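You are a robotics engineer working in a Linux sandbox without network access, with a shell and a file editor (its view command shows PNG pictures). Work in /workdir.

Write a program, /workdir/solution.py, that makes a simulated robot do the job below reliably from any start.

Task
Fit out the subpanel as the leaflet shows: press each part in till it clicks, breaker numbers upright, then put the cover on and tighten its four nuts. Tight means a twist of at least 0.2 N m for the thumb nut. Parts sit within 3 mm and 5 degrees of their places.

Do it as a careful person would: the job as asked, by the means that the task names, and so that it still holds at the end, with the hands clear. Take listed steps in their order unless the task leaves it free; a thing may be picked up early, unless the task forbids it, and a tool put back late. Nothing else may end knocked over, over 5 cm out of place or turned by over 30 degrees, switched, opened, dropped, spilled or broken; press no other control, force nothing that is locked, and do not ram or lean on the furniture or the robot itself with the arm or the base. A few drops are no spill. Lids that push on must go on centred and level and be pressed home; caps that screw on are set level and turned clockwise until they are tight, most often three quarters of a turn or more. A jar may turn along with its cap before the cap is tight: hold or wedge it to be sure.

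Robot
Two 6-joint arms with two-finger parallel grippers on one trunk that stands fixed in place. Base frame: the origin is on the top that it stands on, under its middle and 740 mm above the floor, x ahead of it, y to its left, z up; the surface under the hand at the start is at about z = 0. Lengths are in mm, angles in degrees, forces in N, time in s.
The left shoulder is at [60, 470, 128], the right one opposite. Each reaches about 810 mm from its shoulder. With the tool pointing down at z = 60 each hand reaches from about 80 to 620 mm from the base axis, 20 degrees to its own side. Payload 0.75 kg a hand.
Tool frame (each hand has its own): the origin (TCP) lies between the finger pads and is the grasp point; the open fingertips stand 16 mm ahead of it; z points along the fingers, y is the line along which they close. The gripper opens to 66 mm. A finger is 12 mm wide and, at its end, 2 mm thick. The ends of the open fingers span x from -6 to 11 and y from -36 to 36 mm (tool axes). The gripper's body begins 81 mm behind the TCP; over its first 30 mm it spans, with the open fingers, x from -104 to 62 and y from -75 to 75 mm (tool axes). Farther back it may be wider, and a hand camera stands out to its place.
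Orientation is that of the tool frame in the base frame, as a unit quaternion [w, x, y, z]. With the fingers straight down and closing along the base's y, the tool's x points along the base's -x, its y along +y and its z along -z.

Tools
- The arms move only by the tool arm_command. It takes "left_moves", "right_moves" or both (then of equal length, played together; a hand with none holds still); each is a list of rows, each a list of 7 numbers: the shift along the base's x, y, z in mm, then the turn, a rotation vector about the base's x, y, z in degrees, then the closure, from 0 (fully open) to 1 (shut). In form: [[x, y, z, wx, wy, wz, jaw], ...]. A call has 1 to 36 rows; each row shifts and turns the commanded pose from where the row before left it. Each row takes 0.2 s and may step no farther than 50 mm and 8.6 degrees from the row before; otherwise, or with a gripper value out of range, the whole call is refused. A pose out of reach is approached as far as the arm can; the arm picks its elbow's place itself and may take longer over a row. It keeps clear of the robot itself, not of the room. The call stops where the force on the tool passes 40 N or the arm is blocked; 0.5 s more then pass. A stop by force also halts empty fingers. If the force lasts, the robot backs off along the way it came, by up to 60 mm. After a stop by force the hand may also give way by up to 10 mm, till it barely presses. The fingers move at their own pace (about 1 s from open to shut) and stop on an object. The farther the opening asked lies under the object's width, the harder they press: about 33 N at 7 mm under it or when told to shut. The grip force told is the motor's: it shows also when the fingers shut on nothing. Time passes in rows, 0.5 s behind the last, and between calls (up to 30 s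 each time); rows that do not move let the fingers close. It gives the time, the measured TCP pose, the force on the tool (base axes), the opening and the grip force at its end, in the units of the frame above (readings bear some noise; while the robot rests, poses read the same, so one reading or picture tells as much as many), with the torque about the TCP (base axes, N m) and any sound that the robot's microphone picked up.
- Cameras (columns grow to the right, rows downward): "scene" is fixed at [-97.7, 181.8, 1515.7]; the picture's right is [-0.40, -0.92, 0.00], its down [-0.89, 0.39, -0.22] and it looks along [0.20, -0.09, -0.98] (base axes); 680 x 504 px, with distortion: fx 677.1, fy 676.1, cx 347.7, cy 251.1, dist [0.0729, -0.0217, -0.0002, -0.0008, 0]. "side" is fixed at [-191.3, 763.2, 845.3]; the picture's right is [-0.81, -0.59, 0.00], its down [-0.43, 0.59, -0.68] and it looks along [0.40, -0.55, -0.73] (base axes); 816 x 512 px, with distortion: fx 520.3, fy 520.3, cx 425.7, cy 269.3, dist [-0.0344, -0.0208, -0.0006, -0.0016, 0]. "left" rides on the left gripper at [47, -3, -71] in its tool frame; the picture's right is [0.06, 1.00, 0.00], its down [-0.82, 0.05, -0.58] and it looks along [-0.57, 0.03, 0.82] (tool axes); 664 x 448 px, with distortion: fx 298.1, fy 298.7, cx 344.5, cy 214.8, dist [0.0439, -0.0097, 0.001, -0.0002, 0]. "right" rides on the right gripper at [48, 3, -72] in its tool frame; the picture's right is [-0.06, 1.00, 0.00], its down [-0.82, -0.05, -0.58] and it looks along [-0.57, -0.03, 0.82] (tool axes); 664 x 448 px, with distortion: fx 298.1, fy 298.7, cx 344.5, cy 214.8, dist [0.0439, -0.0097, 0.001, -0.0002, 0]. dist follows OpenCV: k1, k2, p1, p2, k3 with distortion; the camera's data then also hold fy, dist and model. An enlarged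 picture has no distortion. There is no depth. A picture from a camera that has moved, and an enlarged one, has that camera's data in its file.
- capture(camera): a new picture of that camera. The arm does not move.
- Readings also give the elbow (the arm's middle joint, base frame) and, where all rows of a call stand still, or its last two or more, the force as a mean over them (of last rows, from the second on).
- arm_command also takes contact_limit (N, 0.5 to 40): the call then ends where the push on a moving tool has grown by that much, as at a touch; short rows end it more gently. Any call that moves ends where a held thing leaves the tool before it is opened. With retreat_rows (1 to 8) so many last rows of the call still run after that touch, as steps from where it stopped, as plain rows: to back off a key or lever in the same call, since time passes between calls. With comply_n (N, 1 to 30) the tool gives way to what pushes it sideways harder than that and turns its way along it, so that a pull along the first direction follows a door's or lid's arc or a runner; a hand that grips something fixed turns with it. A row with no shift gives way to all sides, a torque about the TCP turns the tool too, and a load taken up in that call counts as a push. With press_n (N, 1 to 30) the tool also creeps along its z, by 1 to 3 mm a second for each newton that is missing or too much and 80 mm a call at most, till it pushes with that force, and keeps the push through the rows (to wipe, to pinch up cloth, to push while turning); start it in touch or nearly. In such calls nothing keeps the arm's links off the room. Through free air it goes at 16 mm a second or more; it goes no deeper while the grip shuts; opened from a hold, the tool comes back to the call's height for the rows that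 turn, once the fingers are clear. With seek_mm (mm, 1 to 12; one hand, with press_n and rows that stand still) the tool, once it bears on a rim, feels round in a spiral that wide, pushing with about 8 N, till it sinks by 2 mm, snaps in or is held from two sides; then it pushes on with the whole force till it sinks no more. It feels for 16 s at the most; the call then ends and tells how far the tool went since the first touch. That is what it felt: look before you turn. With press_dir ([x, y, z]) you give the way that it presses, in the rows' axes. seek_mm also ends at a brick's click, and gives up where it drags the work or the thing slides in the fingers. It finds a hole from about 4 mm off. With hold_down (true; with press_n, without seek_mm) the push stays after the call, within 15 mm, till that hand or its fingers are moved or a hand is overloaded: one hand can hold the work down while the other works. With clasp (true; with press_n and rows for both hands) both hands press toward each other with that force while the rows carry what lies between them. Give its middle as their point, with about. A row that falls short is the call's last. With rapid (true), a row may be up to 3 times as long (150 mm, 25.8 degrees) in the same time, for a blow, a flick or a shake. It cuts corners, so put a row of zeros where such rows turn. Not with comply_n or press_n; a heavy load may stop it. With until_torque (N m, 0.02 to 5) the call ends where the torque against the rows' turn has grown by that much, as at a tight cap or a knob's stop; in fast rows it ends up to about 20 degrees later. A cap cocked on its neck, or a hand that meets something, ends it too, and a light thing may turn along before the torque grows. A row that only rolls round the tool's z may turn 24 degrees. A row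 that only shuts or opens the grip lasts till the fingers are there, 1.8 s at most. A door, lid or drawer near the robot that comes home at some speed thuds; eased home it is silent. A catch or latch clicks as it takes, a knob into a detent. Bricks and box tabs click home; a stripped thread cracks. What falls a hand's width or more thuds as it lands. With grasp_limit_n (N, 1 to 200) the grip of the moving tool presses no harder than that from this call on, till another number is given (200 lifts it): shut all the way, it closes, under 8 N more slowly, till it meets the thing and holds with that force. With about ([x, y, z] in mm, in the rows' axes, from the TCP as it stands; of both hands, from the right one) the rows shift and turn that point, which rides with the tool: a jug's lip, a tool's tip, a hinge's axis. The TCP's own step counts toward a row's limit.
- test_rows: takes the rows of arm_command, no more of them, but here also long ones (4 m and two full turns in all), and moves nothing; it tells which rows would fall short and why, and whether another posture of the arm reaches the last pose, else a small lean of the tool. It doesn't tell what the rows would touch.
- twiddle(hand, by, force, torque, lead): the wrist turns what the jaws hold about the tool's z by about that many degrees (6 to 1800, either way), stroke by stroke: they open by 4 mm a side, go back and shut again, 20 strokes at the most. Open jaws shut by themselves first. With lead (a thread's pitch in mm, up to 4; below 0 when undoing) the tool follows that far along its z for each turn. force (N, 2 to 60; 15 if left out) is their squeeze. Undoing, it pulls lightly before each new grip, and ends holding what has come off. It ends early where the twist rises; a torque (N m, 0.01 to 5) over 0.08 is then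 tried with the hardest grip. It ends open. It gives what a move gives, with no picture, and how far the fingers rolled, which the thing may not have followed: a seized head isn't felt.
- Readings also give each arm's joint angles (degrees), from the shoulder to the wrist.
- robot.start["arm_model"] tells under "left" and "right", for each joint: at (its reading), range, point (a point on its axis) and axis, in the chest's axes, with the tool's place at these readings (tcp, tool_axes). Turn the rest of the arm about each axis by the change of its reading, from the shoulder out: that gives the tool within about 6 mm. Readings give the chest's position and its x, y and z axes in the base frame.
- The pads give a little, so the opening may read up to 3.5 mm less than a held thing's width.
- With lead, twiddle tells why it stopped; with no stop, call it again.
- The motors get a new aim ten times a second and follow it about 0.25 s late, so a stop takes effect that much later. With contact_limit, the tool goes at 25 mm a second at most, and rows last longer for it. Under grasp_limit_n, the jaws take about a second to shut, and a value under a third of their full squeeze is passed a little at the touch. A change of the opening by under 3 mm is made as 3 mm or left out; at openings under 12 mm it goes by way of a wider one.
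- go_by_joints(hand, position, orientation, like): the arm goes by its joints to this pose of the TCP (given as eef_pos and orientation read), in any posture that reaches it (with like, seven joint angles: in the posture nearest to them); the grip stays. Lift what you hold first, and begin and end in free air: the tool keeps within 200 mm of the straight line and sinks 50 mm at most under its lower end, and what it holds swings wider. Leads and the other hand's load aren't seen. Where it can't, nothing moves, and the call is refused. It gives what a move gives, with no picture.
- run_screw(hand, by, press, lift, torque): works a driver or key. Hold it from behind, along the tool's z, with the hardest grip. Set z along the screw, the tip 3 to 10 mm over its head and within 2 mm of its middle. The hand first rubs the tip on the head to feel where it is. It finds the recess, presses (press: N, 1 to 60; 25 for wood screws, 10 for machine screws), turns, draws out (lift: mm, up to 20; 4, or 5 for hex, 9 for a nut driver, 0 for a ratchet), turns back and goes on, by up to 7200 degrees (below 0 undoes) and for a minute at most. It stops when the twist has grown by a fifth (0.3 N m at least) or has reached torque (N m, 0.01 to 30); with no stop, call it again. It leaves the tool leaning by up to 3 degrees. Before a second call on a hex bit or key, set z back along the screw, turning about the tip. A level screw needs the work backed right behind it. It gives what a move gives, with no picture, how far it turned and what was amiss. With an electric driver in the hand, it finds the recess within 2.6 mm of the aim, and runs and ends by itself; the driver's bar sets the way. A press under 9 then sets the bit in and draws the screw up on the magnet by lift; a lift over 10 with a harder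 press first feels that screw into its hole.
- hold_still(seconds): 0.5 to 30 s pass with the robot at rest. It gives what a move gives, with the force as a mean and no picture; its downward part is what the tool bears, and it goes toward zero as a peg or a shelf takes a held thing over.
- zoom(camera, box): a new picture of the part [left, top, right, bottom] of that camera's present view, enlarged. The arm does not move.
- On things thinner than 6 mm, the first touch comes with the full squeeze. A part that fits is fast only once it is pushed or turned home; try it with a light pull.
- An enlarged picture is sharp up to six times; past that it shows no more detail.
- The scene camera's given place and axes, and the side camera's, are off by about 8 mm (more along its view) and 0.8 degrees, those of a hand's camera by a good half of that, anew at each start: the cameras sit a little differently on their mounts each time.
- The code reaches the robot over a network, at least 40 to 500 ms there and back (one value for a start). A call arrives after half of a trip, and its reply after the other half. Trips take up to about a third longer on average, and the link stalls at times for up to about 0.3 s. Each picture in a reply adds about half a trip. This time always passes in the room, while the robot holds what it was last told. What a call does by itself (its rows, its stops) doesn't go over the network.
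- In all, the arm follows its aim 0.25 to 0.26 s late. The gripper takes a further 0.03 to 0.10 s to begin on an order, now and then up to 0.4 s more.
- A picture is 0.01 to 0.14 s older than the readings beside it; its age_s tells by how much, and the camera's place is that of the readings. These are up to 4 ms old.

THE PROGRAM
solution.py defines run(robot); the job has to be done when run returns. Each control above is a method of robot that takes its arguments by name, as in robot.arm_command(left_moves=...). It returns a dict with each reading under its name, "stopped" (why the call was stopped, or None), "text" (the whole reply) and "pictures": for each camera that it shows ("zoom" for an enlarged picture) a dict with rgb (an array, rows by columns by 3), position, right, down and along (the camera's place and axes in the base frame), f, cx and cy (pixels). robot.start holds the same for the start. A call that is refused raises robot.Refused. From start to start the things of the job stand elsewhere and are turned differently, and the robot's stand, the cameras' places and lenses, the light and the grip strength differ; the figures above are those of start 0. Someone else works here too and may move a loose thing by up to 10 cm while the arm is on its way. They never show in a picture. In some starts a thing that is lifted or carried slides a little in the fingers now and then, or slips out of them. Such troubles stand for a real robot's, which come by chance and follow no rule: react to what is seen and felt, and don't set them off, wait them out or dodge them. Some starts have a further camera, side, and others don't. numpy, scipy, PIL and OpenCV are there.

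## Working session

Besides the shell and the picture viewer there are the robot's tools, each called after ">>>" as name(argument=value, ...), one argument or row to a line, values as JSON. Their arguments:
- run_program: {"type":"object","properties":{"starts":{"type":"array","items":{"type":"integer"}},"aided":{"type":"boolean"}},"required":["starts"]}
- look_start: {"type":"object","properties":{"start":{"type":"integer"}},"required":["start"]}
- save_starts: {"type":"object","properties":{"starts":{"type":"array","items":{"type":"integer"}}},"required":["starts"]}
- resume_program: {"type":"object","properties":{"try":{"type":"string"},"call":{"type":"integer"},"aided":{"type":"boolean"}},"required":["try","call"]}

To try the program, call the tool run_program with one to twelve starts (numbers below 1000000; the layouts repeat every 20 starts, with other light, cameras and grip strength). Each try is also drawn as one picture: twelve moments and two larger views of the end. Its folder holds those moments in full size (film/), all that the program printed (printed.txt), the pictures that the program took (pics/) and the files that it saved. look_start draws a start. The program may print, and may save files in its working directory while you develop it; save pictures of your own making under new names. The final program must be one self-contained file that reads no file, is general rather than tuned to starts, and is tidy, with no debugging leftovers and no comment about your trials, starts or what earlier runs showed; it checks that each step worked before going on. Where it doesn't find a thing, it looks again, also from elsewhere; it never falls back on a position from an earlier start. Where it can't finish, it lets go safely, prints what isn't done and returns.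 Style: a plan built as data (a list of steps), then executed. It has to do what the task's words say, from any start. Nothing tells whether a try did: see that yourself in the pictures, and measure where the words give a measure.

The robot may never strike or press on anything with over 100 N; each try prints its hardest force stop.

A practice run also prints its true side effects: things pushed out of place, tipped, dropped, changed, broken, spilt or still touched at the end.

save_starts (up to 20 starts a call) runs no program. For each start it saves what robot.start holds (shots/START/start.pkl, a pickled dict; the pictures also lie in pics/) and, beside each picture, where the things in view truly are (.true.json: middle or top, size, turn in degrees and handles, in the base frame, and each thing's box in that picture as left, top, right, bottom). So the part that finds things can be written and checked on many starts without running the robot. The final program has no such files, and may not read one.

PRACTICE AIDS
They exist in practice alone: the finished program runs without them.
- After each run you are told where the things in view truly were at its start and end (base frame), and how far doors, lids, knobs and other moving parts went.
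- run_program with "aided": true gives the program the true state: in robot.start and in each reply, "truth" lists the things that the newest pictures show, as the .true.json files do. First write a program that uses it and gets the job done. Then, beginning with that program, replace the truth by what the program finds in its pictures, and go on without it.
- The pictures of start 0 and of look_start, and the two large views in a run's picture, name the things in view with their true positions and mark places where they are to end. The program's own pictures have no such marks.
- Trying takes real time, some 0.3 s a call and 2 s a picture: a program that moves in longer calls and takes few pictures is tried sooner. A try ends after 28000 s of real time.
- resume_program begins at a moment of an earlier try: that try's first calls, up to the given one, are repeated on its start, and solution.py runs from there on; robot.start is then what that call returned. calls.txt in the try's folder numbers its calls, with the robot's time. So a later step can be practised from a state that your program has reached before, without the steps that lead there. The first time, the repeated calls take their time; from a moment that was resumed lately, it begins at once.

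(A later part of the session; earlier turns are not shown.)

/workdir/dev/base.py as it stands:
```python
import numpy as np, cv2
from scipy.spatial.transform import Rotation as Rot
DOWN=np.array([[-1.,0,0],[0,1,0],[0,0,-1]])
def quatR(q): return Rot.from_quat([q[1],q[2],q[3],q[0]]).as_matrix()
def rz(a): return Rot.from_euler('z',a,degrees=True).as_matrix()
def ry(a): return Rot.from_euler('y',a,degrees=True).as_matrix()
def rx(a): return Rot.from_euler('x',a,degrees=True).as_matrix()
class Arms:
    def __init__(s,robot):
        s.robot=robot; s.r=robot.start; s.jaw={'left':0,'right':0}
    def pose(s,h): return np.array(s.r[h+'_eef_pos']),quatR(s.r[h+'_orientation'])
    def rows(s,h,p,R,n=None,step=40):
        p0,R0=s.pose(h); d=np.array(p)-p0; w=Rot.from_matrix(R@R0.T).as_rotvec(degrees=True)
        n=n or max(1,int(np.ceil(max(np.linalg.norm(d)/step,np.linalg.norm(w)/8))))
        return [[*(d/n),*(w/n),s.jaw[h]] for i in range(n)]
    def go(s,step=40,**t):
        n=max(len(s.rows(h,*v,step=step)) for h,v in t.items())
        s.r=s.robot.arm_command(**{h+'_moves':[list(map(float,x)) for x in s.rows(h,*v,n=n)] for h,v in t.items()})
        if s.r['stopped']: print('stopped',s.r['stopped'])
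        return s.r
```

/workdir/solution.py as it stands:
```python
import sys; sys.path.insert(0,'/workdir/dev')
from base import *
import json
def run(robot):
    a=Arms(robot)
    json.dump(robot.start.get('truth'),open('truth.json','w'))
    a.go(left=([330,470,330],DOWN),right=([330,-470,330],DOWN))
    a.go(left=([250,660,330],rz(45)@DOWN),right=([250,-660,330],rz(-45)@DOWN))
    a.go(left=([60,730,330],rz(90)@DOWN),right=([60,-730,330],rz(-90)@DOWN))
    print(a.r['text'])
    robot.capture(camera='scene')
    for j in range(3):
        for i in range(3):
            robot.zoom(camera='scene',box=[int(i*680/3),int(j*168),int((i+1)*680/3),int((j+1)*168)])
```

>>> run_program(
  starts=[0,1,2,3,4,5,6,7,8,9],
  aided=true,
)

```text
start 0: the program ran to its end; ended at 12 s after 13 calls; force stops 0; side effects: none; picture: runs/004_start0/film.png
truly, at the start (base frame, mm): panel cover middle [297.0, 490.0, 13.0], turned -90.0 degrees; cable bushing middle [503.0, -80.0, 11.0], turned -121.0 degrees; cable bushing middle [361.0, -99.0, 11.0], turned -86.0 degrees; cable bushing middle [444.0, -204.0, 11.0], turned -82.0 degrees; neutral bar middle [180.0, -375.0, 13.0], turned 20.0 degrees; ground bar middle [294.0, -378.0, 13.0], turned -28.0 degrees; lug cover middle [497.0, -261.0, 12.0], turned -84.0 degrees; lug cover middle [439.0, -294.0, 12.0], turned -85.0 degrees; double breaker middle [318.0, -277.0, 35.0], turned -88.0 degrees; red breaker middle [94.0, -226.0, 35.0], turned -56.0 degrees; blue breaker middle [331.0, -182.0, 35.0], turned -100.0 degrees; yellow breaker middle [154.0, -110.0, 35.0], turned -84.0 degrees; red breaker middle [209.0, -271.0, 35.0], turned -71.0 degrees; red breaker middle [195.0, -182.0, 35.0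], turned -119.0 degrees; blue breaker middle [282.0, -114.0, 35.0], turned -90.0 degrees; thumb nut middle [459.0, 332.0, 8.0], turned -85.0 degrees
truly, at the end (base frame, mm): panel cover middle [297.0, 490.0, 13.0], turned -90.0 degrees; cable bushing middle [503.0, -80.0, 11.0], turned -121.0 degrees; cable bushing middle [361.0, -99.0, 11.0], turned -86.0 degrees; cable bushing middle [444.0, -204.0, 11.0], turned -82.0 degrees; neutral bar middle [180.0, -375.0, 13.0], turned 20.0 degrees; ground bar middle [294.0, -378.0, 13.0], turned -28.0 degrees; lug cover middle [497.0, -261.0, 12.0], turned -84.0 degrees; lug cover middle [439.0, -294.0, 12.0], turned -85.0 degrees; double breaker middle [318.0, -277.0, 35.0], turned -88.0 degrees; red breaker middle [94.0, -226.0, 35.0], turned -56.0 degrees; blue breaker middle [331.0, -182.0, 35.0], turned -100.0 degrees; yellow breaker middle [154.0, -110.0, 35.0], turned -84.0 degrees; red breaker middle [209.0, -271.0, 35.0], turned -71.0 degrees; red breaker middle [195.0, -182.0, 35.0], turned -119.0 degrees; blue breaker middle [282.0, -114.0, 35.0], turned -90.0 degrees; thumb nut middle [459.0, 332.0, 8.0], turned -85.0 degrees
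time_s: 7.0
left_eef_pos: [63.8, 729.9, 329.8]
left_orientation: [-0.001, -0.703, 0.712, 0.0]
left_force: [-0.4, -0.7, -0.8]
left_moment: [-0.04, 0.0, -0.05]
left_grip_width: 66.0
left_grip_force: 0.0
left_joint angles: [-89.1, -15.7, 0.0, 86.9, -0.1, 108.9, 0.1]
left_elbow: [60.0, 446.0, 433.0]
right_eef_pos: [61.9, -727.8, 328.8]
right_orientation: [0.001, 0.706, 0.708, -0.001]
right_force: [0.5, 1.8, -1.8]
right_moment: [0.01, -0.03, 0.03]
right_grip_width: 66.0
right_grip_force: 0.0
right_joint angles: [-89.6, -16.2, 0.0, 87.6, 0.0, 108.6, 0.3]
right_elbow: [60.1, -442.9, 433.1]
left joints allow a turn about the tool's z of: [170.0, -170.0]
right joints allow a turn about the tool's z of: [170.0, -170.0]
chest position: [-0.2, 0.1, 128.2]
chest axes: [[1.0, 0.0, 0.0], [0.0, 1.0, 0.0], [0.0, 0.0, 1.0]]

start 1: the program ran to its end; ended at 6 s after 13 calls; force stops 0; side effects: none; picture: runs/004_start1/film.png
truly, at the start (base frame, mm): panel cover middle [262.0, 230.0, 13.0], turned -113.0 degrees; cable bushing middle [505.0, -328.0, 11.0], turned -85.0 degrees; cable bushing middle [508.0, -384.0, 11.0], turned -105.0 degrees; cable bushing middle [506.0, -480.0, 11.0], turned -95.0 degrees; neutral bar middle [254.0, -615.0, 13.0], turned -35.0 degrees; ground bar middle [346.0, -613.0, 13.0], turned -23.0 degrees; lug cover middle [554.0, -539.0, 12.0], turned -82.0 degrees; lug cover middle [554.0, -597.0, 12.0], turned -119.0 degrees; double breaker middle [360.0, -515.0, 35.0], turned -101.0 degrees; red breaker middle [231.0, -538.0, 35.0], turned -85.0 degrees; blue breaker middle [384.0, -428.0, 35.0], turned -97.0 degrees; yellow breaker middle [195.0, -364.0, 35.0], turned -80.0 degrees; red breaker middle [232.0, -465.0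, 35.0], turned -81.0 degrees; red breaker middle [275.0, -416.0, 35.0], turned -91.0 degrees; blue breaker middle [346.0, -366.0, 35.0], turned -87.0 degrees; thumb nut middle [521.0, 18.0, 8.0], turned -65.0 degrees
truly, at the end (base frame, mm): panel cover middle [262.0, 230.0, 13.0], turned -113.0 degrees; cable bushing middle [505.0, -328.0, 11.0], turned -85.0 degrees; cable bushing middle [508.0, -384.0, 11.0], turned -105.0 degrees; cable bushing middle [506.0, -480.0, 11.0], turned -95.0 degrees; neutral bar middle [254.0, -615.0, 13.0], turned -35.0 degrees; ground bar middle [346.0, -613.0, 13.0], turned -23.0 degrees; lug cover middle [554.0, -539.0, 12.0], turned -82.0 degrees; lug cover middle [554.0, -597.0, 12.0], turned -119.0 degrees; double breaker middle [360.0, -515.0, 35.0], turned -101.0 degrees; red breaker middle [231.0, -538.0, 35.0], turned -85.0 degrees; blue breaker middle [384.0, -428.0, 35.0], turned -97.0 degrees; yellow breaker middle [195.0, -364.0, 35.0], turned -80.0 degrees; red breaker middle [232.0, -465.0, 35.0], turned -81.0 degrees; red breaker middle [275.0, -416.0, 35.0], turned -91.0 degrees; blue breaker middle [346.0, -366.0, 35.0], turned -87.0 degrees; thumb nut middle [521.0, 18.0, 8.0], turned -65.0 degrees
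time_s: 4.7
left_eef_pos: [62.8, 728.5, 330.3]
left_orientation: [0.0, -0.706, 0.708, 0.0]
left_force: [-0.1, -1.5, -1.7]
left_moment: [-0.02, -0.05, -0.06]
left_grip_width: 65.9
left_grip_force: 0.0
left_joint angles: [-89.3, -16.0, 0.0, 87.1, 0.0, 108.9, 0.4]
left_elbow: [60.0, 444.9, 432.8]
right_eef_pos: [60.5, -730.2, 331.3]
right_orientation: [0.001, 0.706, 0.708, -0.001]
right_force: [-0.7, 1.4, -0.9]
right_moment: [-0.03, -0.03, 0.02]
right_grip_width: 65.9
right_grip_force: 0.1
right_joint angles: [-89.9, -15.7, 0.0, 86.6, 0.0, 108.9, 0.0]
right_elbow: [60.0, -446.1, 432.9]
left joints allow a turn about the tool's z of: [170.0, -170.0]
right joints allow a turn about the tool's z of: [170.0, -170.0]
chest position: [-0.0, 0.1, 127.9]
chest axes: [[1.0, 0.0, 0.0], [0.0, 1.0, 0.0], [0.0, 0.0, 1.0]]

start 2: the program ran to its end; ended at 8 s after 13 calls; force stops 0; side effects: none; picture: runs/004_start2/film.png
truly, at the start (base frame, mm): panel cover middle [315.0, 423.0, 13.0], turned -99.0 degrees; cable bushing middle [529.0, -115.0, 11.0], turned -126.0 degrees; cable bushing middle [516.0, -184.0, 11.0], turned -110.0 degrees; cable bushing middle [454.0, -179.0, 11.0], turned -58.0 degrees; neutral bar middle [281.0, -434.0, 13.0], turned -25.0 degrees; ground bar middle [362.0, -395.0, 13.0], turned 8.0 degrees; lug cover middle [574.0, -268.0, 12.0], turned -94.0 degrees; lug cover middle [588.0, -331.0, 12.0], turned -118.0 degrees; double breaker middle [376.0, -311.0, 35.0], turned -75.0 degrees; red breaker middle [207.0, -336.0, 35.0], turned -84.0 degrees; blue breaker middle [371.0, -212.0, 35.0], turned -94.0 degrees; yellow breaker middle [169.0, -140.0, 35.0], turned -88.0 degrees; red breaker middle [176.0, -288.0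, 35.0], turned -94.0 degrees; red breaker middle [179.0, -201.0, 35.0], turned -111.0 degrees; blue breaker middle [328.0, -164.0, 35.0], turned -96.0 degrees; thumb nut middle [539.0, 234.0, 8.0], turned -110.0 degrees
truly, at the end (base frame, mm): panel cover middle [315.0, 423.0, 13.0], turned -99.0 degrees; cable bushing middle [529.0, -115.0, 11.0], turned -126.0 degrees; cable bushing middle [516.0, -184.0, 11.0], turned -110.0 degrees; cable bushing middle [454.0, -179.0, 11.0], turned -58.0 degrees; neutral bar middle [281.0, -434.0, 13.0], turned -25.0 degrees; ground bar middle [362.0, -395.0, 13.0], turned 8.0 degrees; lug cover middle [574.0, -268.0, 12.0], turned -94.0 degrees; lug cover middle [588.0, -331.0, 12.0], turned -118.0 degrees; double breaker middle [376.0, -311.0, 35.0], turned -75.0 degrees; red breaker middle [207.0, -336.0, 35.0], turned -84.0 degrees; blue breaker middle [371.0, -212.0, 35.0], turned -94.0 degrees; yellow breaker middle [169.0, -140.0, 35.0], turned -88.0 degrees; red breaker middle [176.0, -288.0, 35.0], turned -94.0 degrees; red breaker middle [179.0, -201.0, 35.0], turned -111.0 degrees; blue breaker middle [328.0, -164.0, 35.0], turned -96.0 degrees; thumb nut middle [539.0, 234.0, 8.0], turned -110.0 degrees
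time_s: 6.4
left_eef_pos: [60.9, 730.8, 329.7]
left_orientation: [-0.002, -0.705, 0.71, -0.001]
left_force: [-0.3, -1.3, -1.7]
left_moment: [-0.03, 0.0, -0.02]
left_grip_width: 66.1
left_grip_force: 0.1
left_joint angles: [-89.8, -15.4, 0.0, 86.7, -0.1, 109.0, -0.3]
left_elbow: [60.0, 447.1, 432.9]
right_eef_pos: [59.7, -731.1, 327.9]
right_orientation: [-0.001, 0.708, 0.706, 0.001]
right_force: [0.0, 1.1, -1.3]
right_moment: [0.04, -0.04, -0.05]
right_grip_width: 66.1
right_grip_force: 0.0
right_joint angles: [-90.0, -15.5, 0.0, 87.1, 0.0, 108.6, 0.1]
right_elbow: [60.1, -447.2, 433.0]
left joints allow a turn about the tool's z of: [170.0, -170.0]
right joints allow a turn about the tool's z of: [170.0, -170.0]
chest position: [-0.0, -0.0, 127.9]
chest axes: [[1.0, 0.0, 0.0], [0.0, 1.0, 0.0], [0.0, 0.0, 1.0]]

start 3: the program ran to its end; ended at 9 s after 13 calls; force stops 0; side effects: none; picture: runs/004_start3/film.png
truly, at the start (base frame, mm): panel cover middle [326.0, 487.0, 13.0], turned -96.0 degrees; cable bushing middle [533.0, -53.0, 11.0], turned -86.0 degrees; cable bushing middle [523.0, -178.0, 11.0], turned -107.0 degrees; cable bushing middle [465.0, -191.0, 11.0], turned -81.0 degrees; neutral bar middle [349.0, -390.0, 13.0], turned -35.0 degrees; ground bar middle [278.0, -312.0, 13.0], turned 8.0 degrees; lug cover middle [593.0, -239.0, 12.0], turned -59.0 degrees; lug cover middle [561.0, -293.0, 12.0], turned -111.0 degrees; double breaker middle [379.0, -252.0, 35.0], turned -104.0 degrees; red breaker middle [129.0, -241.0, 35.0], turned -96.0 degrees; blue breaker middle [385.0, -173.0, 35.0], turned -84.0 degrees; yellow breaker middle [136.0, 0.0, 35.0], turned -88.0 degrees; red breaker middle [271.0, -91.0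, 35.0], turned -91.0 degrees; red breaker middle [261.0, -176.0, 35.0], turned -75.0 degrees; blue breaker middle [377.0, -113.0, 35.0], turned -86.0 degrees; thumb nut middle [542.0, 311.0, 8.0], turned -90.0 degrees
truly, at the end (base frame, mm): panel cover middle [326.0, 487.0, 13.0], turned -96.0 degrees; cable bushing middle [533.0, -53.0, 11.0], turned -86.0 degrees; cable bushing middle [523.0, -178.0, 11.0], turned -107.0 degrees; cable bushing middle [465.0, -191.0, 11.0], turned -81.0 degrees; neutral bar middle [349.0, -390.0, 13.0], turned -35.0 degrees; ground bar middle [278.0, -312.0, 13.0], turned 8.0 degrees; lug cover middle [593.0, -239.0, 12.0], turned -59.0 degrees; lug cover middle [561.0, -293.0, 12.0], turned -111.0 degrees; double breaker middle [379.0, -252.0, 35.0], turned -104.0 degrees; red breaker middle [129.0, -241.0, 35.0], turned -96.0 degrees; blue breaker middle [385.0, -173.0, 35.0], turned -84.0 degrees; yellow breaker middle [136.0, 0.0, 35.0], turned -88.0 degrees; red breaker middle [271.0, -91.0, 35.0], turned -91.0 degrees; red breaker middle [261.0, -176.0, 35.0], turned -75.0 degrees; blue breaker middle [377.0, -113.0, 35.0], turned -86.0 degrees; thumb nut middle [542.0, 311.0, 8.0], turned -90.0 degrees
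time_s: 6.5
left_eef_pos: [64.1, 730.5, 328.5]
left_orientation: [-0.002, -0.704, 0.71, 0.001]
left_force: [0.6, -2.0, -2.2]
left_moment: [-0.03, -0.03, -0.05]
left_grip_width: 66.0
left_grip_force: 0.0
left_joint angles: [-89.0, -15.7, 0.0, 87.1, -0.2, 108.7, 0.4]
left_elbow: [59.9, 446.1, 432.9]
right_eef_pos: [62.7, -732.2, 330.4]
right_orientation: [0.001, 0.703, 0.711, 0.001]
right_force: [0.3, 0.6, -1.6]
right_moment: [0.03, 0.02, 0.01]
right_grip_width: 66.0
right_grip_force: 0.1
right_joint angles: [-89.4, -15.3, 0.0, 86.4, 0.1, 108.9, 0.0]
right_elbow: [60.1, -448.0, 433.0]
left joints allow a turn about the tool's z of: [170.0, -170.0]
right joints allow a turn about the tool's z of: [170.0, -170.0]
chest position: [-0.0, -0.3, 127.9]
chest axes: [[1.0, 0.0, 0.0], [0.0, 1.0, 0.0], [0.0, 0.0, 1.0]]

start 4: the program ran to its end; ended at 7 s after 13 calls; force stops 0; side effects: none; picture: runs/004_start4/film.png
truly, at the start (base frame, mm): panel cover middle [283.0, 459.0, 13.0], turned -92.0 degrees; cable bushing middle [411.0, -95.0, 11.0], turned -90.0 degrees; cable bushing middle [344.0, -210.0, 11.0], turned -91.0 degrees; cable bushing middle [408.0, -149.0, 11.0], turned -71.0 degrees; neutral bar middle [190.0, -320.0, 13.0], turned 19.0 degrees; ground bar middle [274.0, -382.0, 13.0], turned 10.0 degrees; lug cover middle [433.0, -309.0, 12.0], turned -68.0 degrees; lug cover middle [483.0, -354.0, 12.0], turned -78.0 degrees; double breaker middle [312.0, -275.0, 35.0], turned -88.0 degrees; red breaker middle [112.0, -163.0, 35.0], turned -62.0 degrees; blue breaker middle [325.0, -157.0, 35.0], turned -100.0 degrees; yellow breaker middle [213.0, -117.0, 35.0], turned -94.0 degrees; red breaker middle [203.0, -265.0,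 35.0], turned -92.0 degrees; red breaker middle [214.0, -211.0, 35.0], turned -82.0 degrees; blue breaker middle [310.0, -101.0, 35.0], turned -80.0 degrees; thumb nut middle [526.0, 320.0, 8.0], turned -58.0 degrees
truly, at the end (base frame, mm): panel cover middle [283.0, 459.0, 13.0], turned -92.0 degrees; cable bushing middle [411.0, -95.0, 11.0], turned -90.0 degrees; cable bushing middle [344.0, -210.0, 11.0], turned -91.0 degrees; cable bushing middle [408.0, -149.0, 11.0], turned -71.0 degrees; neutral bar middle [190.0, -320.0, 13.0], turned 19.0 degrees; ground bar middle [274.0, -382.0, 13.0], turned 10.0 degrees; lug cover middle [433.0, -309.0, 12.0], turned -68.0 degrees; lug cover middle [483.0, -354.0, 12.0], turned -78.0 degrees; double breaker middle [312.0, -275.0, 35.0], turned -88.0 degrees; red breaker middle [112.0, -163.0, 35.0], turned -62.0 degrees; blue breaker middle [325.0, -157.0, 35.0], turned -100.0 degrees; yellow breaker middle [213.0, -117.0, 35.0], turned -94.0 degrees; red breaker middle [203.0, -265.0, 35.0], turned -92.0 degrees; red breaker middle [214.0, -211.0, 35.0], turned -82.0 degrees; blue breaker middle [310.0, -101.0, 35.0], turned -80.0 degrees; thumb nut middle [526.0, 320.0, 8.0], turned -58.0 degrees
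time_s: 6.2
left_eef_pos: [61.6, 729.4, 330.2]
left_orientation: [-0.001, -0.706, 0.708, 0.001]
left_force: [0.4, -1.0, -1.0]
left_moment: [0.01, 0.01, 0.0]
left_grip_width: 66.0
left_grip_force: 0.0
left_joint angles: [-89.6, -15.8, 0.0, 86.9, -0.1, 108.9, 0.1]
left_elbow: [60.1, 446.1, 433.2]
right_eef_pos: [61.4, -728.0, 332.1]
right_orientation: [-0.001, 0.708, 0.706, -0.001]
right_force: [-0.5, 1.4, -1.1]
right_moment: [0.03, 0.02, 0.02]
right_grip_width: 66.0
right_grip_force: 0.0
right_joint angles: [-89.5, -15.9, 0.0, 86.7, -0.2, 109.3, 0.4]
right_elbow: [59.9, -445.2, 433.0]
left joints allow a turn about the tool's z of: [170.0, -170.0]
right joints allow a turn about the tool's z of: [170.0, -170.0]
chest position: [0.0, 0.0, 127.9]
chest axes: [[1.0, 0.0, 0.0], [0.0, 1.0, 0.0], [0.0, 0.0, 1.0]]

start 5: the program ran to its end; ended at 10 s after 13 calls; force stops 0; side effects: none; picture: runs/004_start5/film.png
truly, at the start (base frame, mm): panel cover middle [304.0, 477.0, 13.0], turned -85.0 degrees; cable bushing middle [467.0, -95.0, 11.0], turned -76.0 degrees; cable bushing middle [474.0, -149.0, 11.0], turned -74.0 degrees; cable bushing middle [480.0, -242.0, 11.0], turned -108.0 degrees; neutral bar middle [187.0, -340.0, 13.0], turned 29.0 degrees; ground bar middle [292.0, -381.0, 13.0], turned -18.0 degrees; lug cover middle [402.0, -326.0, 12.0], turned -72.0 degrees; lug cover middle [542.0, -332.0, 12.0], turned -120.0 degrees; double breaker middle [368.0, -254.0, 35.0], turned -98.0 degrees; red breaker middle [230.0, -278.0, 35.0], turned -88.0 degrees; blue breaker middle [369.0, -162.0, 35.0], turned -75.0 degrees; yellow breaker middle [146.0, -20.0, 35.0], turned -100.0 degrees; red breaker middle [270.0, -221.0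, 35.0], turned -86.0 degrees; red breaker middle [205.0, -82.0, 35.0], turned -110.0 degrees; blue breaker middle [334.0, -99.0, 35.0], turned -89.0 degrees; thumb nut middle [546.0, 315.0, 8.0], turned -70.0 degrees
truly, at the end (base frame, mm): panel cover middle [304.0, 477.0, 13.0], turned -85.0 degrees; cable bushing middle [467.0, -95.0, 11.0], turned -76.0 degrees; cable bushing middle [474.0, -149.0, 11.0], turned -74.0 degrees; cable bushing middle [480.0, -242.0, 11.0], turned -108.0 degrees; neutral bar middle [187.0, -340.0, 13.0], turned 29.0 degrees; ground bar middle [292.0, -381.0, 13.0], turned -18.0 degrees; lug cover middle [402.0, -326.0, 12.0], turned -72.0 degrees; lug cover middle [542.0, -332.0, 12.0], turned -120.0 degrees; double breaker middle [368.0, -254.0, 35.0], turned -98.0 degrees; red breaker middle [230.0, -278.0, 35.0], turned -88.0 degrees; blue breaker middle [369.0, -162.0, 35.0], turned -75.0 degrees; yellow breaker middle [146.0, -20.0, 35.0], turned -100.0 degrees; red breaker middle [270.0, -221.0, 35.0], turned -86.0 degrees; red breaker middle [205.0, -82.0, 35.0], turned -110.0 degrees; blue breaker middle [334.0, -99.0, 35.0], turned -89.0 degrees; thumb nut middle [546.0, 315.0, 8.0], turned -70.0 degrees
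time_s: 6.4
left_eef_pos: [61.0, 731.0, 330.0]
left_orientation: [0.001, 0.708, -0.707, 0.0]
left_force: [0.3, -1.3, -2.0]
left_moment: [0.0, -0.03, 0.02]
left_grip_width: 66.0
left_grip_force: 0.1
left_joint angles: [-89.7, -15.4, 0.0, 86.6, 0.0, 109.0, 0.3]
left_elbow: [59.9, 448.0, 432.9]
right_eef_pos: [62.3, -732.7, 330.4]
right_orientation: [0.0, 0.709, 0.705, 0.0]
right_force: [-0.6, 1.1, -2.5]
right_moment: [-0.03, -0.01, 0.05]
right_grip_width: 66.0
right_grip_force: 0.1
right_joint angles: [-89.5, -15.2, 0.0, 86.3, 0.0, 108.9, 0.7]
right_elbow: [60.1, -449.0, 433.1]
left joints allow a turn about the tool's z of: [170.0, -170.0]
right joints allow a turn about the tool's z of: [170.0, -170.0]
chest position: [0.0, -0.1, 128.0]
chest axes: [[1.0, 0.0, 0.0], [0.0, 1.0, 0.0], [0.0, 0.0, 1.0]]

start 6: the program ran to its end; ended at 7 s after 13 calls; force stops 0; side effects: none; picture: runs/004_start6/film.png
truly, at the start (base frame, mm): panel cover middle [313.0, 403.0, 13.0], turned -86.0 degrees; cable bushing middle [462.0, -156.0, 11.0], turned -119.0 degrees; cable bushing middle [447.0, -219.0, 11.0], turned -84.0 degrees; cable bushing middle [447.0, -273.0, 11.0], turned -82.0 degrees; neutral bar middle [229.0, -289.0, 13.0], turned -6.0 degrees; ground bar middle [252.0, -360.0, 13.0], turned -22.0 degrees; lug cover middle [572.0, -354.0, 12.0], turned -66.0 degrees; lug cover middle [513.0, -337.0, 12.0], turned -117.0 degrees; double breaker middle [366.0, -295.0, 35.0], turned -105.0 degrees; red breaker middle [148.0, -338.0, 35.0], turned -80.0 degrees; blue breaker middle [373.0, -221.0, 35.0], turned -108.0 degrees; yellow breaker middle [254.0, -164.0, 35.0], turned -108.0 degrees; red breaker middle [147.0, -224.0, 35.0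], turned -67.0 degrees; red breaker middle [249.0, -242.0, 35.0], turned -98.0 degrees; blue breaker middle [383.0, -167.0, 35.0], turned -92.0 degrees; thumb nut middle [493.0, 270.0, 8.0], turned -78.0 degrees
truly, at the end (base frame, mm): panel cover middle [313.0, 403.0, 13.0], turned -86.0 degrees; cable bushing middle [462.0, -156.0, 11.0], turned -119.0 degrees; cable bushing middle [447.0, -219.0, 11.0], turned -84.0 degrees; cable bushing middle [447.0, -273.0, 11.0], turned -82.0 degrees; neutral bar middle [229.0, -289.0, 13.0], turned -6.0 degrees; ground bar middle [252.0, -360.0, 13.0], turned -22.0 degrees; lug cover middle [572.0, -354.0, 12.0], turned -66.0 degrees; lug cover middle [513.0, -337.0, 12.0], turned -117.0 degrees; double breaker middle [366.0, -295.0, 35.0], turned -105.0 degrees; red breaker middle [148.0, -338.0, 35.0], turned -80.0 degrees; blue breaker middle [373.0, -221.0, 35.0], turned -108.0 degrees; yellow breaker middle [254.0, -164.0, 35.0], turned -108.0 degrees; red breaker middle [147.0, -224.0, 35.0], turned -67.0 degrees; red breaker middle [249.0, -242.0, 35.0], turned -98.0 degrees; blue breaker middle [383.0, -167.0, 35.0], turned -92.0 degrees; thumb nut middle [493.0, 270.0, 8.0], turned -78.0 degrees
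time_s: 6.1
left_eef_pos: [62.5, 730.9, 329.9]
left_orientation: [0.001, 0.707, -0.707, 0.0]
left_force: [-0.9, -1.4, -1.3]
left_moment: [-0.06, -0.01, -0.02]
left_grip_width: 66.0
left_grip_force: 0.1
left_joint angles: [-89.4, -15.5, 0.0, 86.7, -0.1, 108.9, 0.5]
left_elbow: [59.9, 446.9, 432.9]
right_eef_pos: [62.5, -730.7, 330.2]
right_orientation: [0.001, 0.707, 0.707, -0.001]
right_force: [-0.8, 1.8, -1.2]
right_moment: [0.05, -0.03, 0.05]
right_grip_width: 66.0
right_grip_force: 0.1
right_joint angles: [-89.5, -15.6, 0.0, 86.8, -0.1, 108.9, 0.5]
right_elbow: [60.1, -446.0, 432.9]
left joints allow a turn about the tool's z of: [170.0, -170.0]
right joints allow a turn about the tool's z of: [170.0, -170.0]
chest position: [0.1, -0.1, 128.0]
chest axes: [[1.0, 0.0, 0.0], [0.0, 1.0, 0.0], [0.0, 0.0, 1.0]]

start 7: the program ran to its end; ended at 11 s after 13 calls; force stops 0; side effects: none; picture: runs/004_start7/film.png
truly, at the start (base frame, mm): panel cover middle [298.0, 431.0, 13.0], turned -104.0 degrees; cable bushing middle [462.0, -160.0, 11.0], turned -93.0 degrees; cable bushing middle [490.0, -241.0, 11.0], turned -86.0 degrees; cable bushing middle [483.0, -296.0, 11.0], turned -75.0 degrees; neutral bar middle [209.0, -370.0, 13.0], turned 3.0 degrees; ground bar middle [358.0, -369.0, 13.0], turned -16.0 degrees; lug cover middle [466.0, -347.0, 12.0], turned -111.0 degrees; lug cover middle [552.0, -369.0, 12.0], turned -66.0 degrees; double breaker middle [361.0, -283.0, 35.0], turned -77.0 degrees; red breaker middle [251.0, -326.0, 35.0], turned -93.0 degrees; blue breaker middle [365.0, -218.0, 35.0], turned -90.0 degrees; yellow breaker middle [271.0, -159.0, 35.0], turned -106.0 degrees; red breaker middle [179.0, -268.0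, 35.0], turned -92.0 degrees; red breaker middle [227.0, -216.0, 35.0], turned -97.0 degrees; blue breaker middle [381.0, -146.0, 35.0], turned -91.0 degrees; thumb nut middle [521.0, 225.0, 8.0], turned -107.0 degrees
truly, at the end (base frame, mm): panel cover middle [298.0, 431.0, 13.0], turned -104.0 degrees; cable bushing middle [462.0, -160.0, 11.0], turned -93.0 degrees; cable bushing middle [490.0, -241.0, 11.0], turned -86.0 degrees; cable bushing middle [483.0, -296.0, 11.0], turned -75.0 degrees; neutral bar middle [209.0, -370.0, 13.0], turned 3.0 degrees; ground bar middle [358.0, -369.0, 13.0], turned -16.0 degrees; lug cover middle [466.0, -347.0, 12.0], turned -111.0 degrees; lug cover middle [552.0, -369.0, 12.0], turned -66.0 degrees; double breaker middle [361.0, -283.0, 35.0], turned -77.0 degrees; red breaker middle [251.0, -326.0, 35.0], turned -93.0 degrees; blue breaker middle [365.0, -218.0, 35.0], turned -90.0 degrees; yellow breaker middle [271.0, -159.0, 35.0], turned -106.0 degrees; red breaker middle [179.0, -268.0, 35.0], turned -92.0 degrees; red breaker middle [227.0, -216.0, 35.0], turned -97.0 degrees; blue breaker middle [381.0, -146.0, 35.0], turned -91.0 degrees; thumb nut middle [521.0, 225.0, 8.0], turned -107.0 degrees
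time_s: 6.7
left_eef_pos: [60.5, 727.7, 328.1]
left_orientation: [0.001, -0.706, 0.708, 0.002]
left_force: [-0.1, -1.8, -1.3]
left_moment: [-0.03, -0.03, -0.01]
left_grip_width: 65.9
left_grip_force: 0.1
left_joint angles: [-89.8, -16.4, 0.0, 88.0, -0.1, 108.3, -0.1]
left_elbow: [60.0, 442.1, 433.1]
right_eef_pos: [61.7, -728.3, 330.3]
right_orientation: [-0.001, 0.708, 0.706, 0.0]
right_force: [-0.1, 1.1, -1.5]
right_moment: [0.03, -0.02, 0.05]
right_grip_width: 65.9
right_grip_force: 0.1
right_joint angles: [-89.6, -16.0, 0.0, 87.1, -0.1, 109.0, 0.5]
right_elbow: [60.0, -445.0, 432.9]
left joints allow a turn about the tool's z of: [170.0, -170.0]
right joints allow a turn about the tool's z of: [170.0, -170.0]
chest position: [-0.1, 0.1, 128.1]
chest axes: [[1.0, 0.0, 0.0], [0.0, 1.0, 0.0], [0.0, 0.0, 1.0]]

start 8: the program ran to its end; ended at 8 s after 13 calls; force stops 0; side effects: none; picture: runs/004_start8/film.png
truly, at the start (base frame, mm): panel cover middle [306.0, 429.0, 13.0], turned -95.0 degrees; cable bushing middle [469.0, -164.0, 11.0], turned -91.0 degrees; cable bushing middle [474.0, -214.0, 11.0], turned -96.0 degrees; cable bushing middle [501.0, -270.0, 11.0], turned -104.0 degrees; neutral bar middle [342.0, -428.0, 13.0], turned -7.0 degrees; ground bar middle [276.0, -387.0, 13.0], turned 5.0 degrees; lug cover middle [453.0, -351.0, 12.0], turned -115.0 degrees; lug cover middle [439.0, -414.0, 12.0], turned -57.0 degrees; double breaker middle [380.0, -333.0, 35.0], turned -87.0 degrees; red breaker middle [159.0, -259.0, 35.0], turned -116.0 degrees; blue breaker middle [362.0, -226.0, 35.0], turned -62.0 degrees; yellow breaker middle [256.0, -157.0, 35.0], turned -83.0 degrees; red breaker middle [259.0, -295.0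, 35.0], turned -103.0 degrees; red breaker middle [256.0, -235.0, 35.0], turned -90.0 degrees; blue breaker middle [362.0, -144.0, 35.0], turned -87.0 degrees; thumb nut middle [535.0, 274.0, 8.0], turned -71.0 degrees
truly, at the end (base frame, mm): panel cover middle [306.0, 429.0, 13.0], turned -95.0 degrees; cable bushing middle [469.0, -164.0, 11.0], turned -91.0 degrees; cable bushing middle [474.0, -214.0, 11.0], turned -96.0 degrees; cable bushing middle [501.0, -270.0, 11.0], turned -104.0 degrees; neutral bar middle [342.0, -428.0, 13.0], turned -7.0 degrees; ground bar middle [276.0, -387.0, 13.0], turned 5.0 degrees; lug cover middle [453.0, -351.0, 12.0], turned -115.0 degrees; lug cover middle [439.0, -414.0, 12.0], turned -57.0 degrees; double breaker middle [380.0, -333.0, 35.0], turned -87.0 degrees; red breaker middle [159.0, -259.0, 35.0], turned -116.0 degrees; blue breaker middle [362.0, -226.0, 35.0], turned -62.0 degrees; yellow breaker middle [256.0, -157.0, 35.0], turned -83.0 degrees; red breaker middle [259.0, -295.0, 35.0], turned -103.0 degrees; red breaker middle [256.0, -235.0, 35.0], turned -90.0 degrees; blue breaker middle [362.0, -144.0, 35.0], turned -87.0 degrees; thumb nut middle [535.0, 274.0, 8.0], turned -71.0 degrees
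time_s: 6.2
left_eef_pos: [60.9, 730.2, 331.7]
left_orientation: [0.001, -0.707, 0.707, 0.001]
left_force: [0.0, -1.9, -2.3]
left_moment: [-0.03, 0.0, 0.0]
left_grip_width: 66.1
left_grip_force: 0.1
left_joint angles: [-89.8, -15.7, 0.0, 86.6, 0.0, 109.0, 0.1]
left_elbow: [60.1, 445.9, 433.1]
right_eef_pos: [61.4, -730.0, 330.9]
right_orientation: [-0.002, 0.706, 0.708, 0.001]
right_force: [0.0, 2.1, -1.1]
right_moment: [0.01, -0.01, 0.01]
right_grip_width: 66.1
right_grip_force: 0.1
right_joint angles: [-89.6, -15.6, 0.0, 86.6, -0.1, 109.2, 0.1]
right_elbow: [60.1, -446.9, 433.0]
left joints allow a turn about the tool's z of: [170.0, -170.0]
right joints allow a turn about the tool's z of: [170.0, -170.0]
chest position: [-0.0, 0.1, 127.9]
chest axes: [[1.0, 0.0, 0.0], [0.0, 1.0, 0.0], [0.0, 0.0, 1.0]]

start 9: the program ran to its end; ended at 12 s after 13 calls; force stops 0; side effects: none; picture: runs/004_start9/film.png
truly, at the start (base frame, mm): panel cover middle [296.0, 418.0, 13.0], turned -89.0 degrees; cable bushing middle [518.0, -169.0, 11.0], turned -63.0 degrees; cable bushing middle [460.0, -221.0, 11.0], turned -74.0 degrees; cable bushing middle [518.0, -258.0, 11.0], turned -87.0 degrees; neutral bar middle [224.0, -422.0, 13.0], turned -21.0 degrees; ground bar middle [396.0, -430.0, 13.0], turned -5.0 degrees; lug cover middle [442.0, -275.0, 12.0], turned -126.0 degrees; lug cover middle [473.0, -349.0, 12.0], turned -108.0 degrees; double breaker middle [359.0, -313.0, 35.0], turned -79.0 degrees; red breaker middle [188.0, -326.0, 35.0], turned -93.0 degrees; blue breaker middle [367.0, -219.0, 35.0], turned -81.0 degrees; yellow breaker middle [147.0, -107.0, 35.0], turned -123.0 degrees; red breaker middle [146.0, -210.0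, 35.0], turned -97.0 degrees; red breaker middle [269.0, -200.0, 35.0], turned -80.0 degrees; blue breaker middle [315.0, -143.0, 35.0], turned -91.0 degrees; thumb nut middle [474.0, 286.0, 8.0], turned -78.0 degrees
truly, at the end (base frame, mm): panel cover middle [296.0, 418.0, 13.0], turned -89.0 degrees; cable bushing middle [518.0, -169.0, 11.0], turned -63.0 degrees; cable bushing middle [460.0, -221.0, 11.0], turned -74.0 degrees; cable bushing middle [518.0, -258.0, 11.0], turned -87.0 degrees; neutral bar middle [224.0, -422.0, 13.0], turned -21.0 degrees; ground bar middle [396.0, -430.0, 13.0], turned -5.0 degrees; lug cover middle [442.0, -275.0, 12.0], turned -126.0 degrees; lug cover middle [473.0, -349.0, 12.0], turned -108.0 degrees; double breaker middle [359.0, -313.0, 35.0], turned -79.0 degrees; red breaker middle [188.0, -326.0, 35.0], turned -93.0 degrees; blue breaker middle [367.0, -219.0, 35.0], turned -81.0 degrees; yellow breaker middle [147.0, -107.0, 35.0], turned -123.0 degrees; red breaker middle [146.0, -210.0, 35.0], turned -97.0 degrees; red breaker middle [269.0, -200.0, 35.0], turned -80.0 degrees; blue breaker middle [315.0, -143.0, 35.0], turned -91.0 degrees; thumb nut middle [474.0, 286.0, 8.0], turned -78.0 degrees
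time_s: 6.7
left_eef_pos: [59.6, 729.4, 327.7]
left_orientation: [-0.001, -0.707, 0.707, -0.001]
left_force: [0.1, -1.4, -2.0]
left_moment: [-0.02, -0.02, 0.01]
left_grip_width: 66.0
left_grip_force: 0.1
left_joint angles: [-90.1, -15.9, 0.0, 87.5, 0.0, 108.5, -0.1]
left_elbow: [60.0, 445.1, 433.0]
right_eef_pos: [63.1, -728.6, 331.8]
right_orientation: [-0.002, 0.705, 0.709, -0.001]
right_force: [-0.7, 1.6, -1.5]
right_moment: [-0.02, -0.03, 0.04]
right_grip_width: 66.0
right_grip_force: 0.0
right_joint angles: [-89.2, -15.7, 0.0, 86.5, -0.2, 109.3, 0.3]
right_elbow: [59.8, -446.0, 433.0]
left joints allow a turn about the tool's z of: [170.0, -170.0]
right joints allow a turn about the tool's z of: [170.0, -170.0]
chest position: [-0.0, -0.1, 128.0]
chest axes: [[1.0, 0.0, 0.0], [0.0, 1.0, 0.0], [0.0, 0.0, 1.0]]
```

```bash
ls /workdir/runs
```

```text
002_start1
003_start0
004_start0
004_start1
004_start2
004_start3
004_start4
004_start5
004_start6
004_start7
004_start8
004_start9
```

```bash
cd /workdir; sed -i "/print(a.r\['text'\])/d" solution.py
```

```text
(no output)
```

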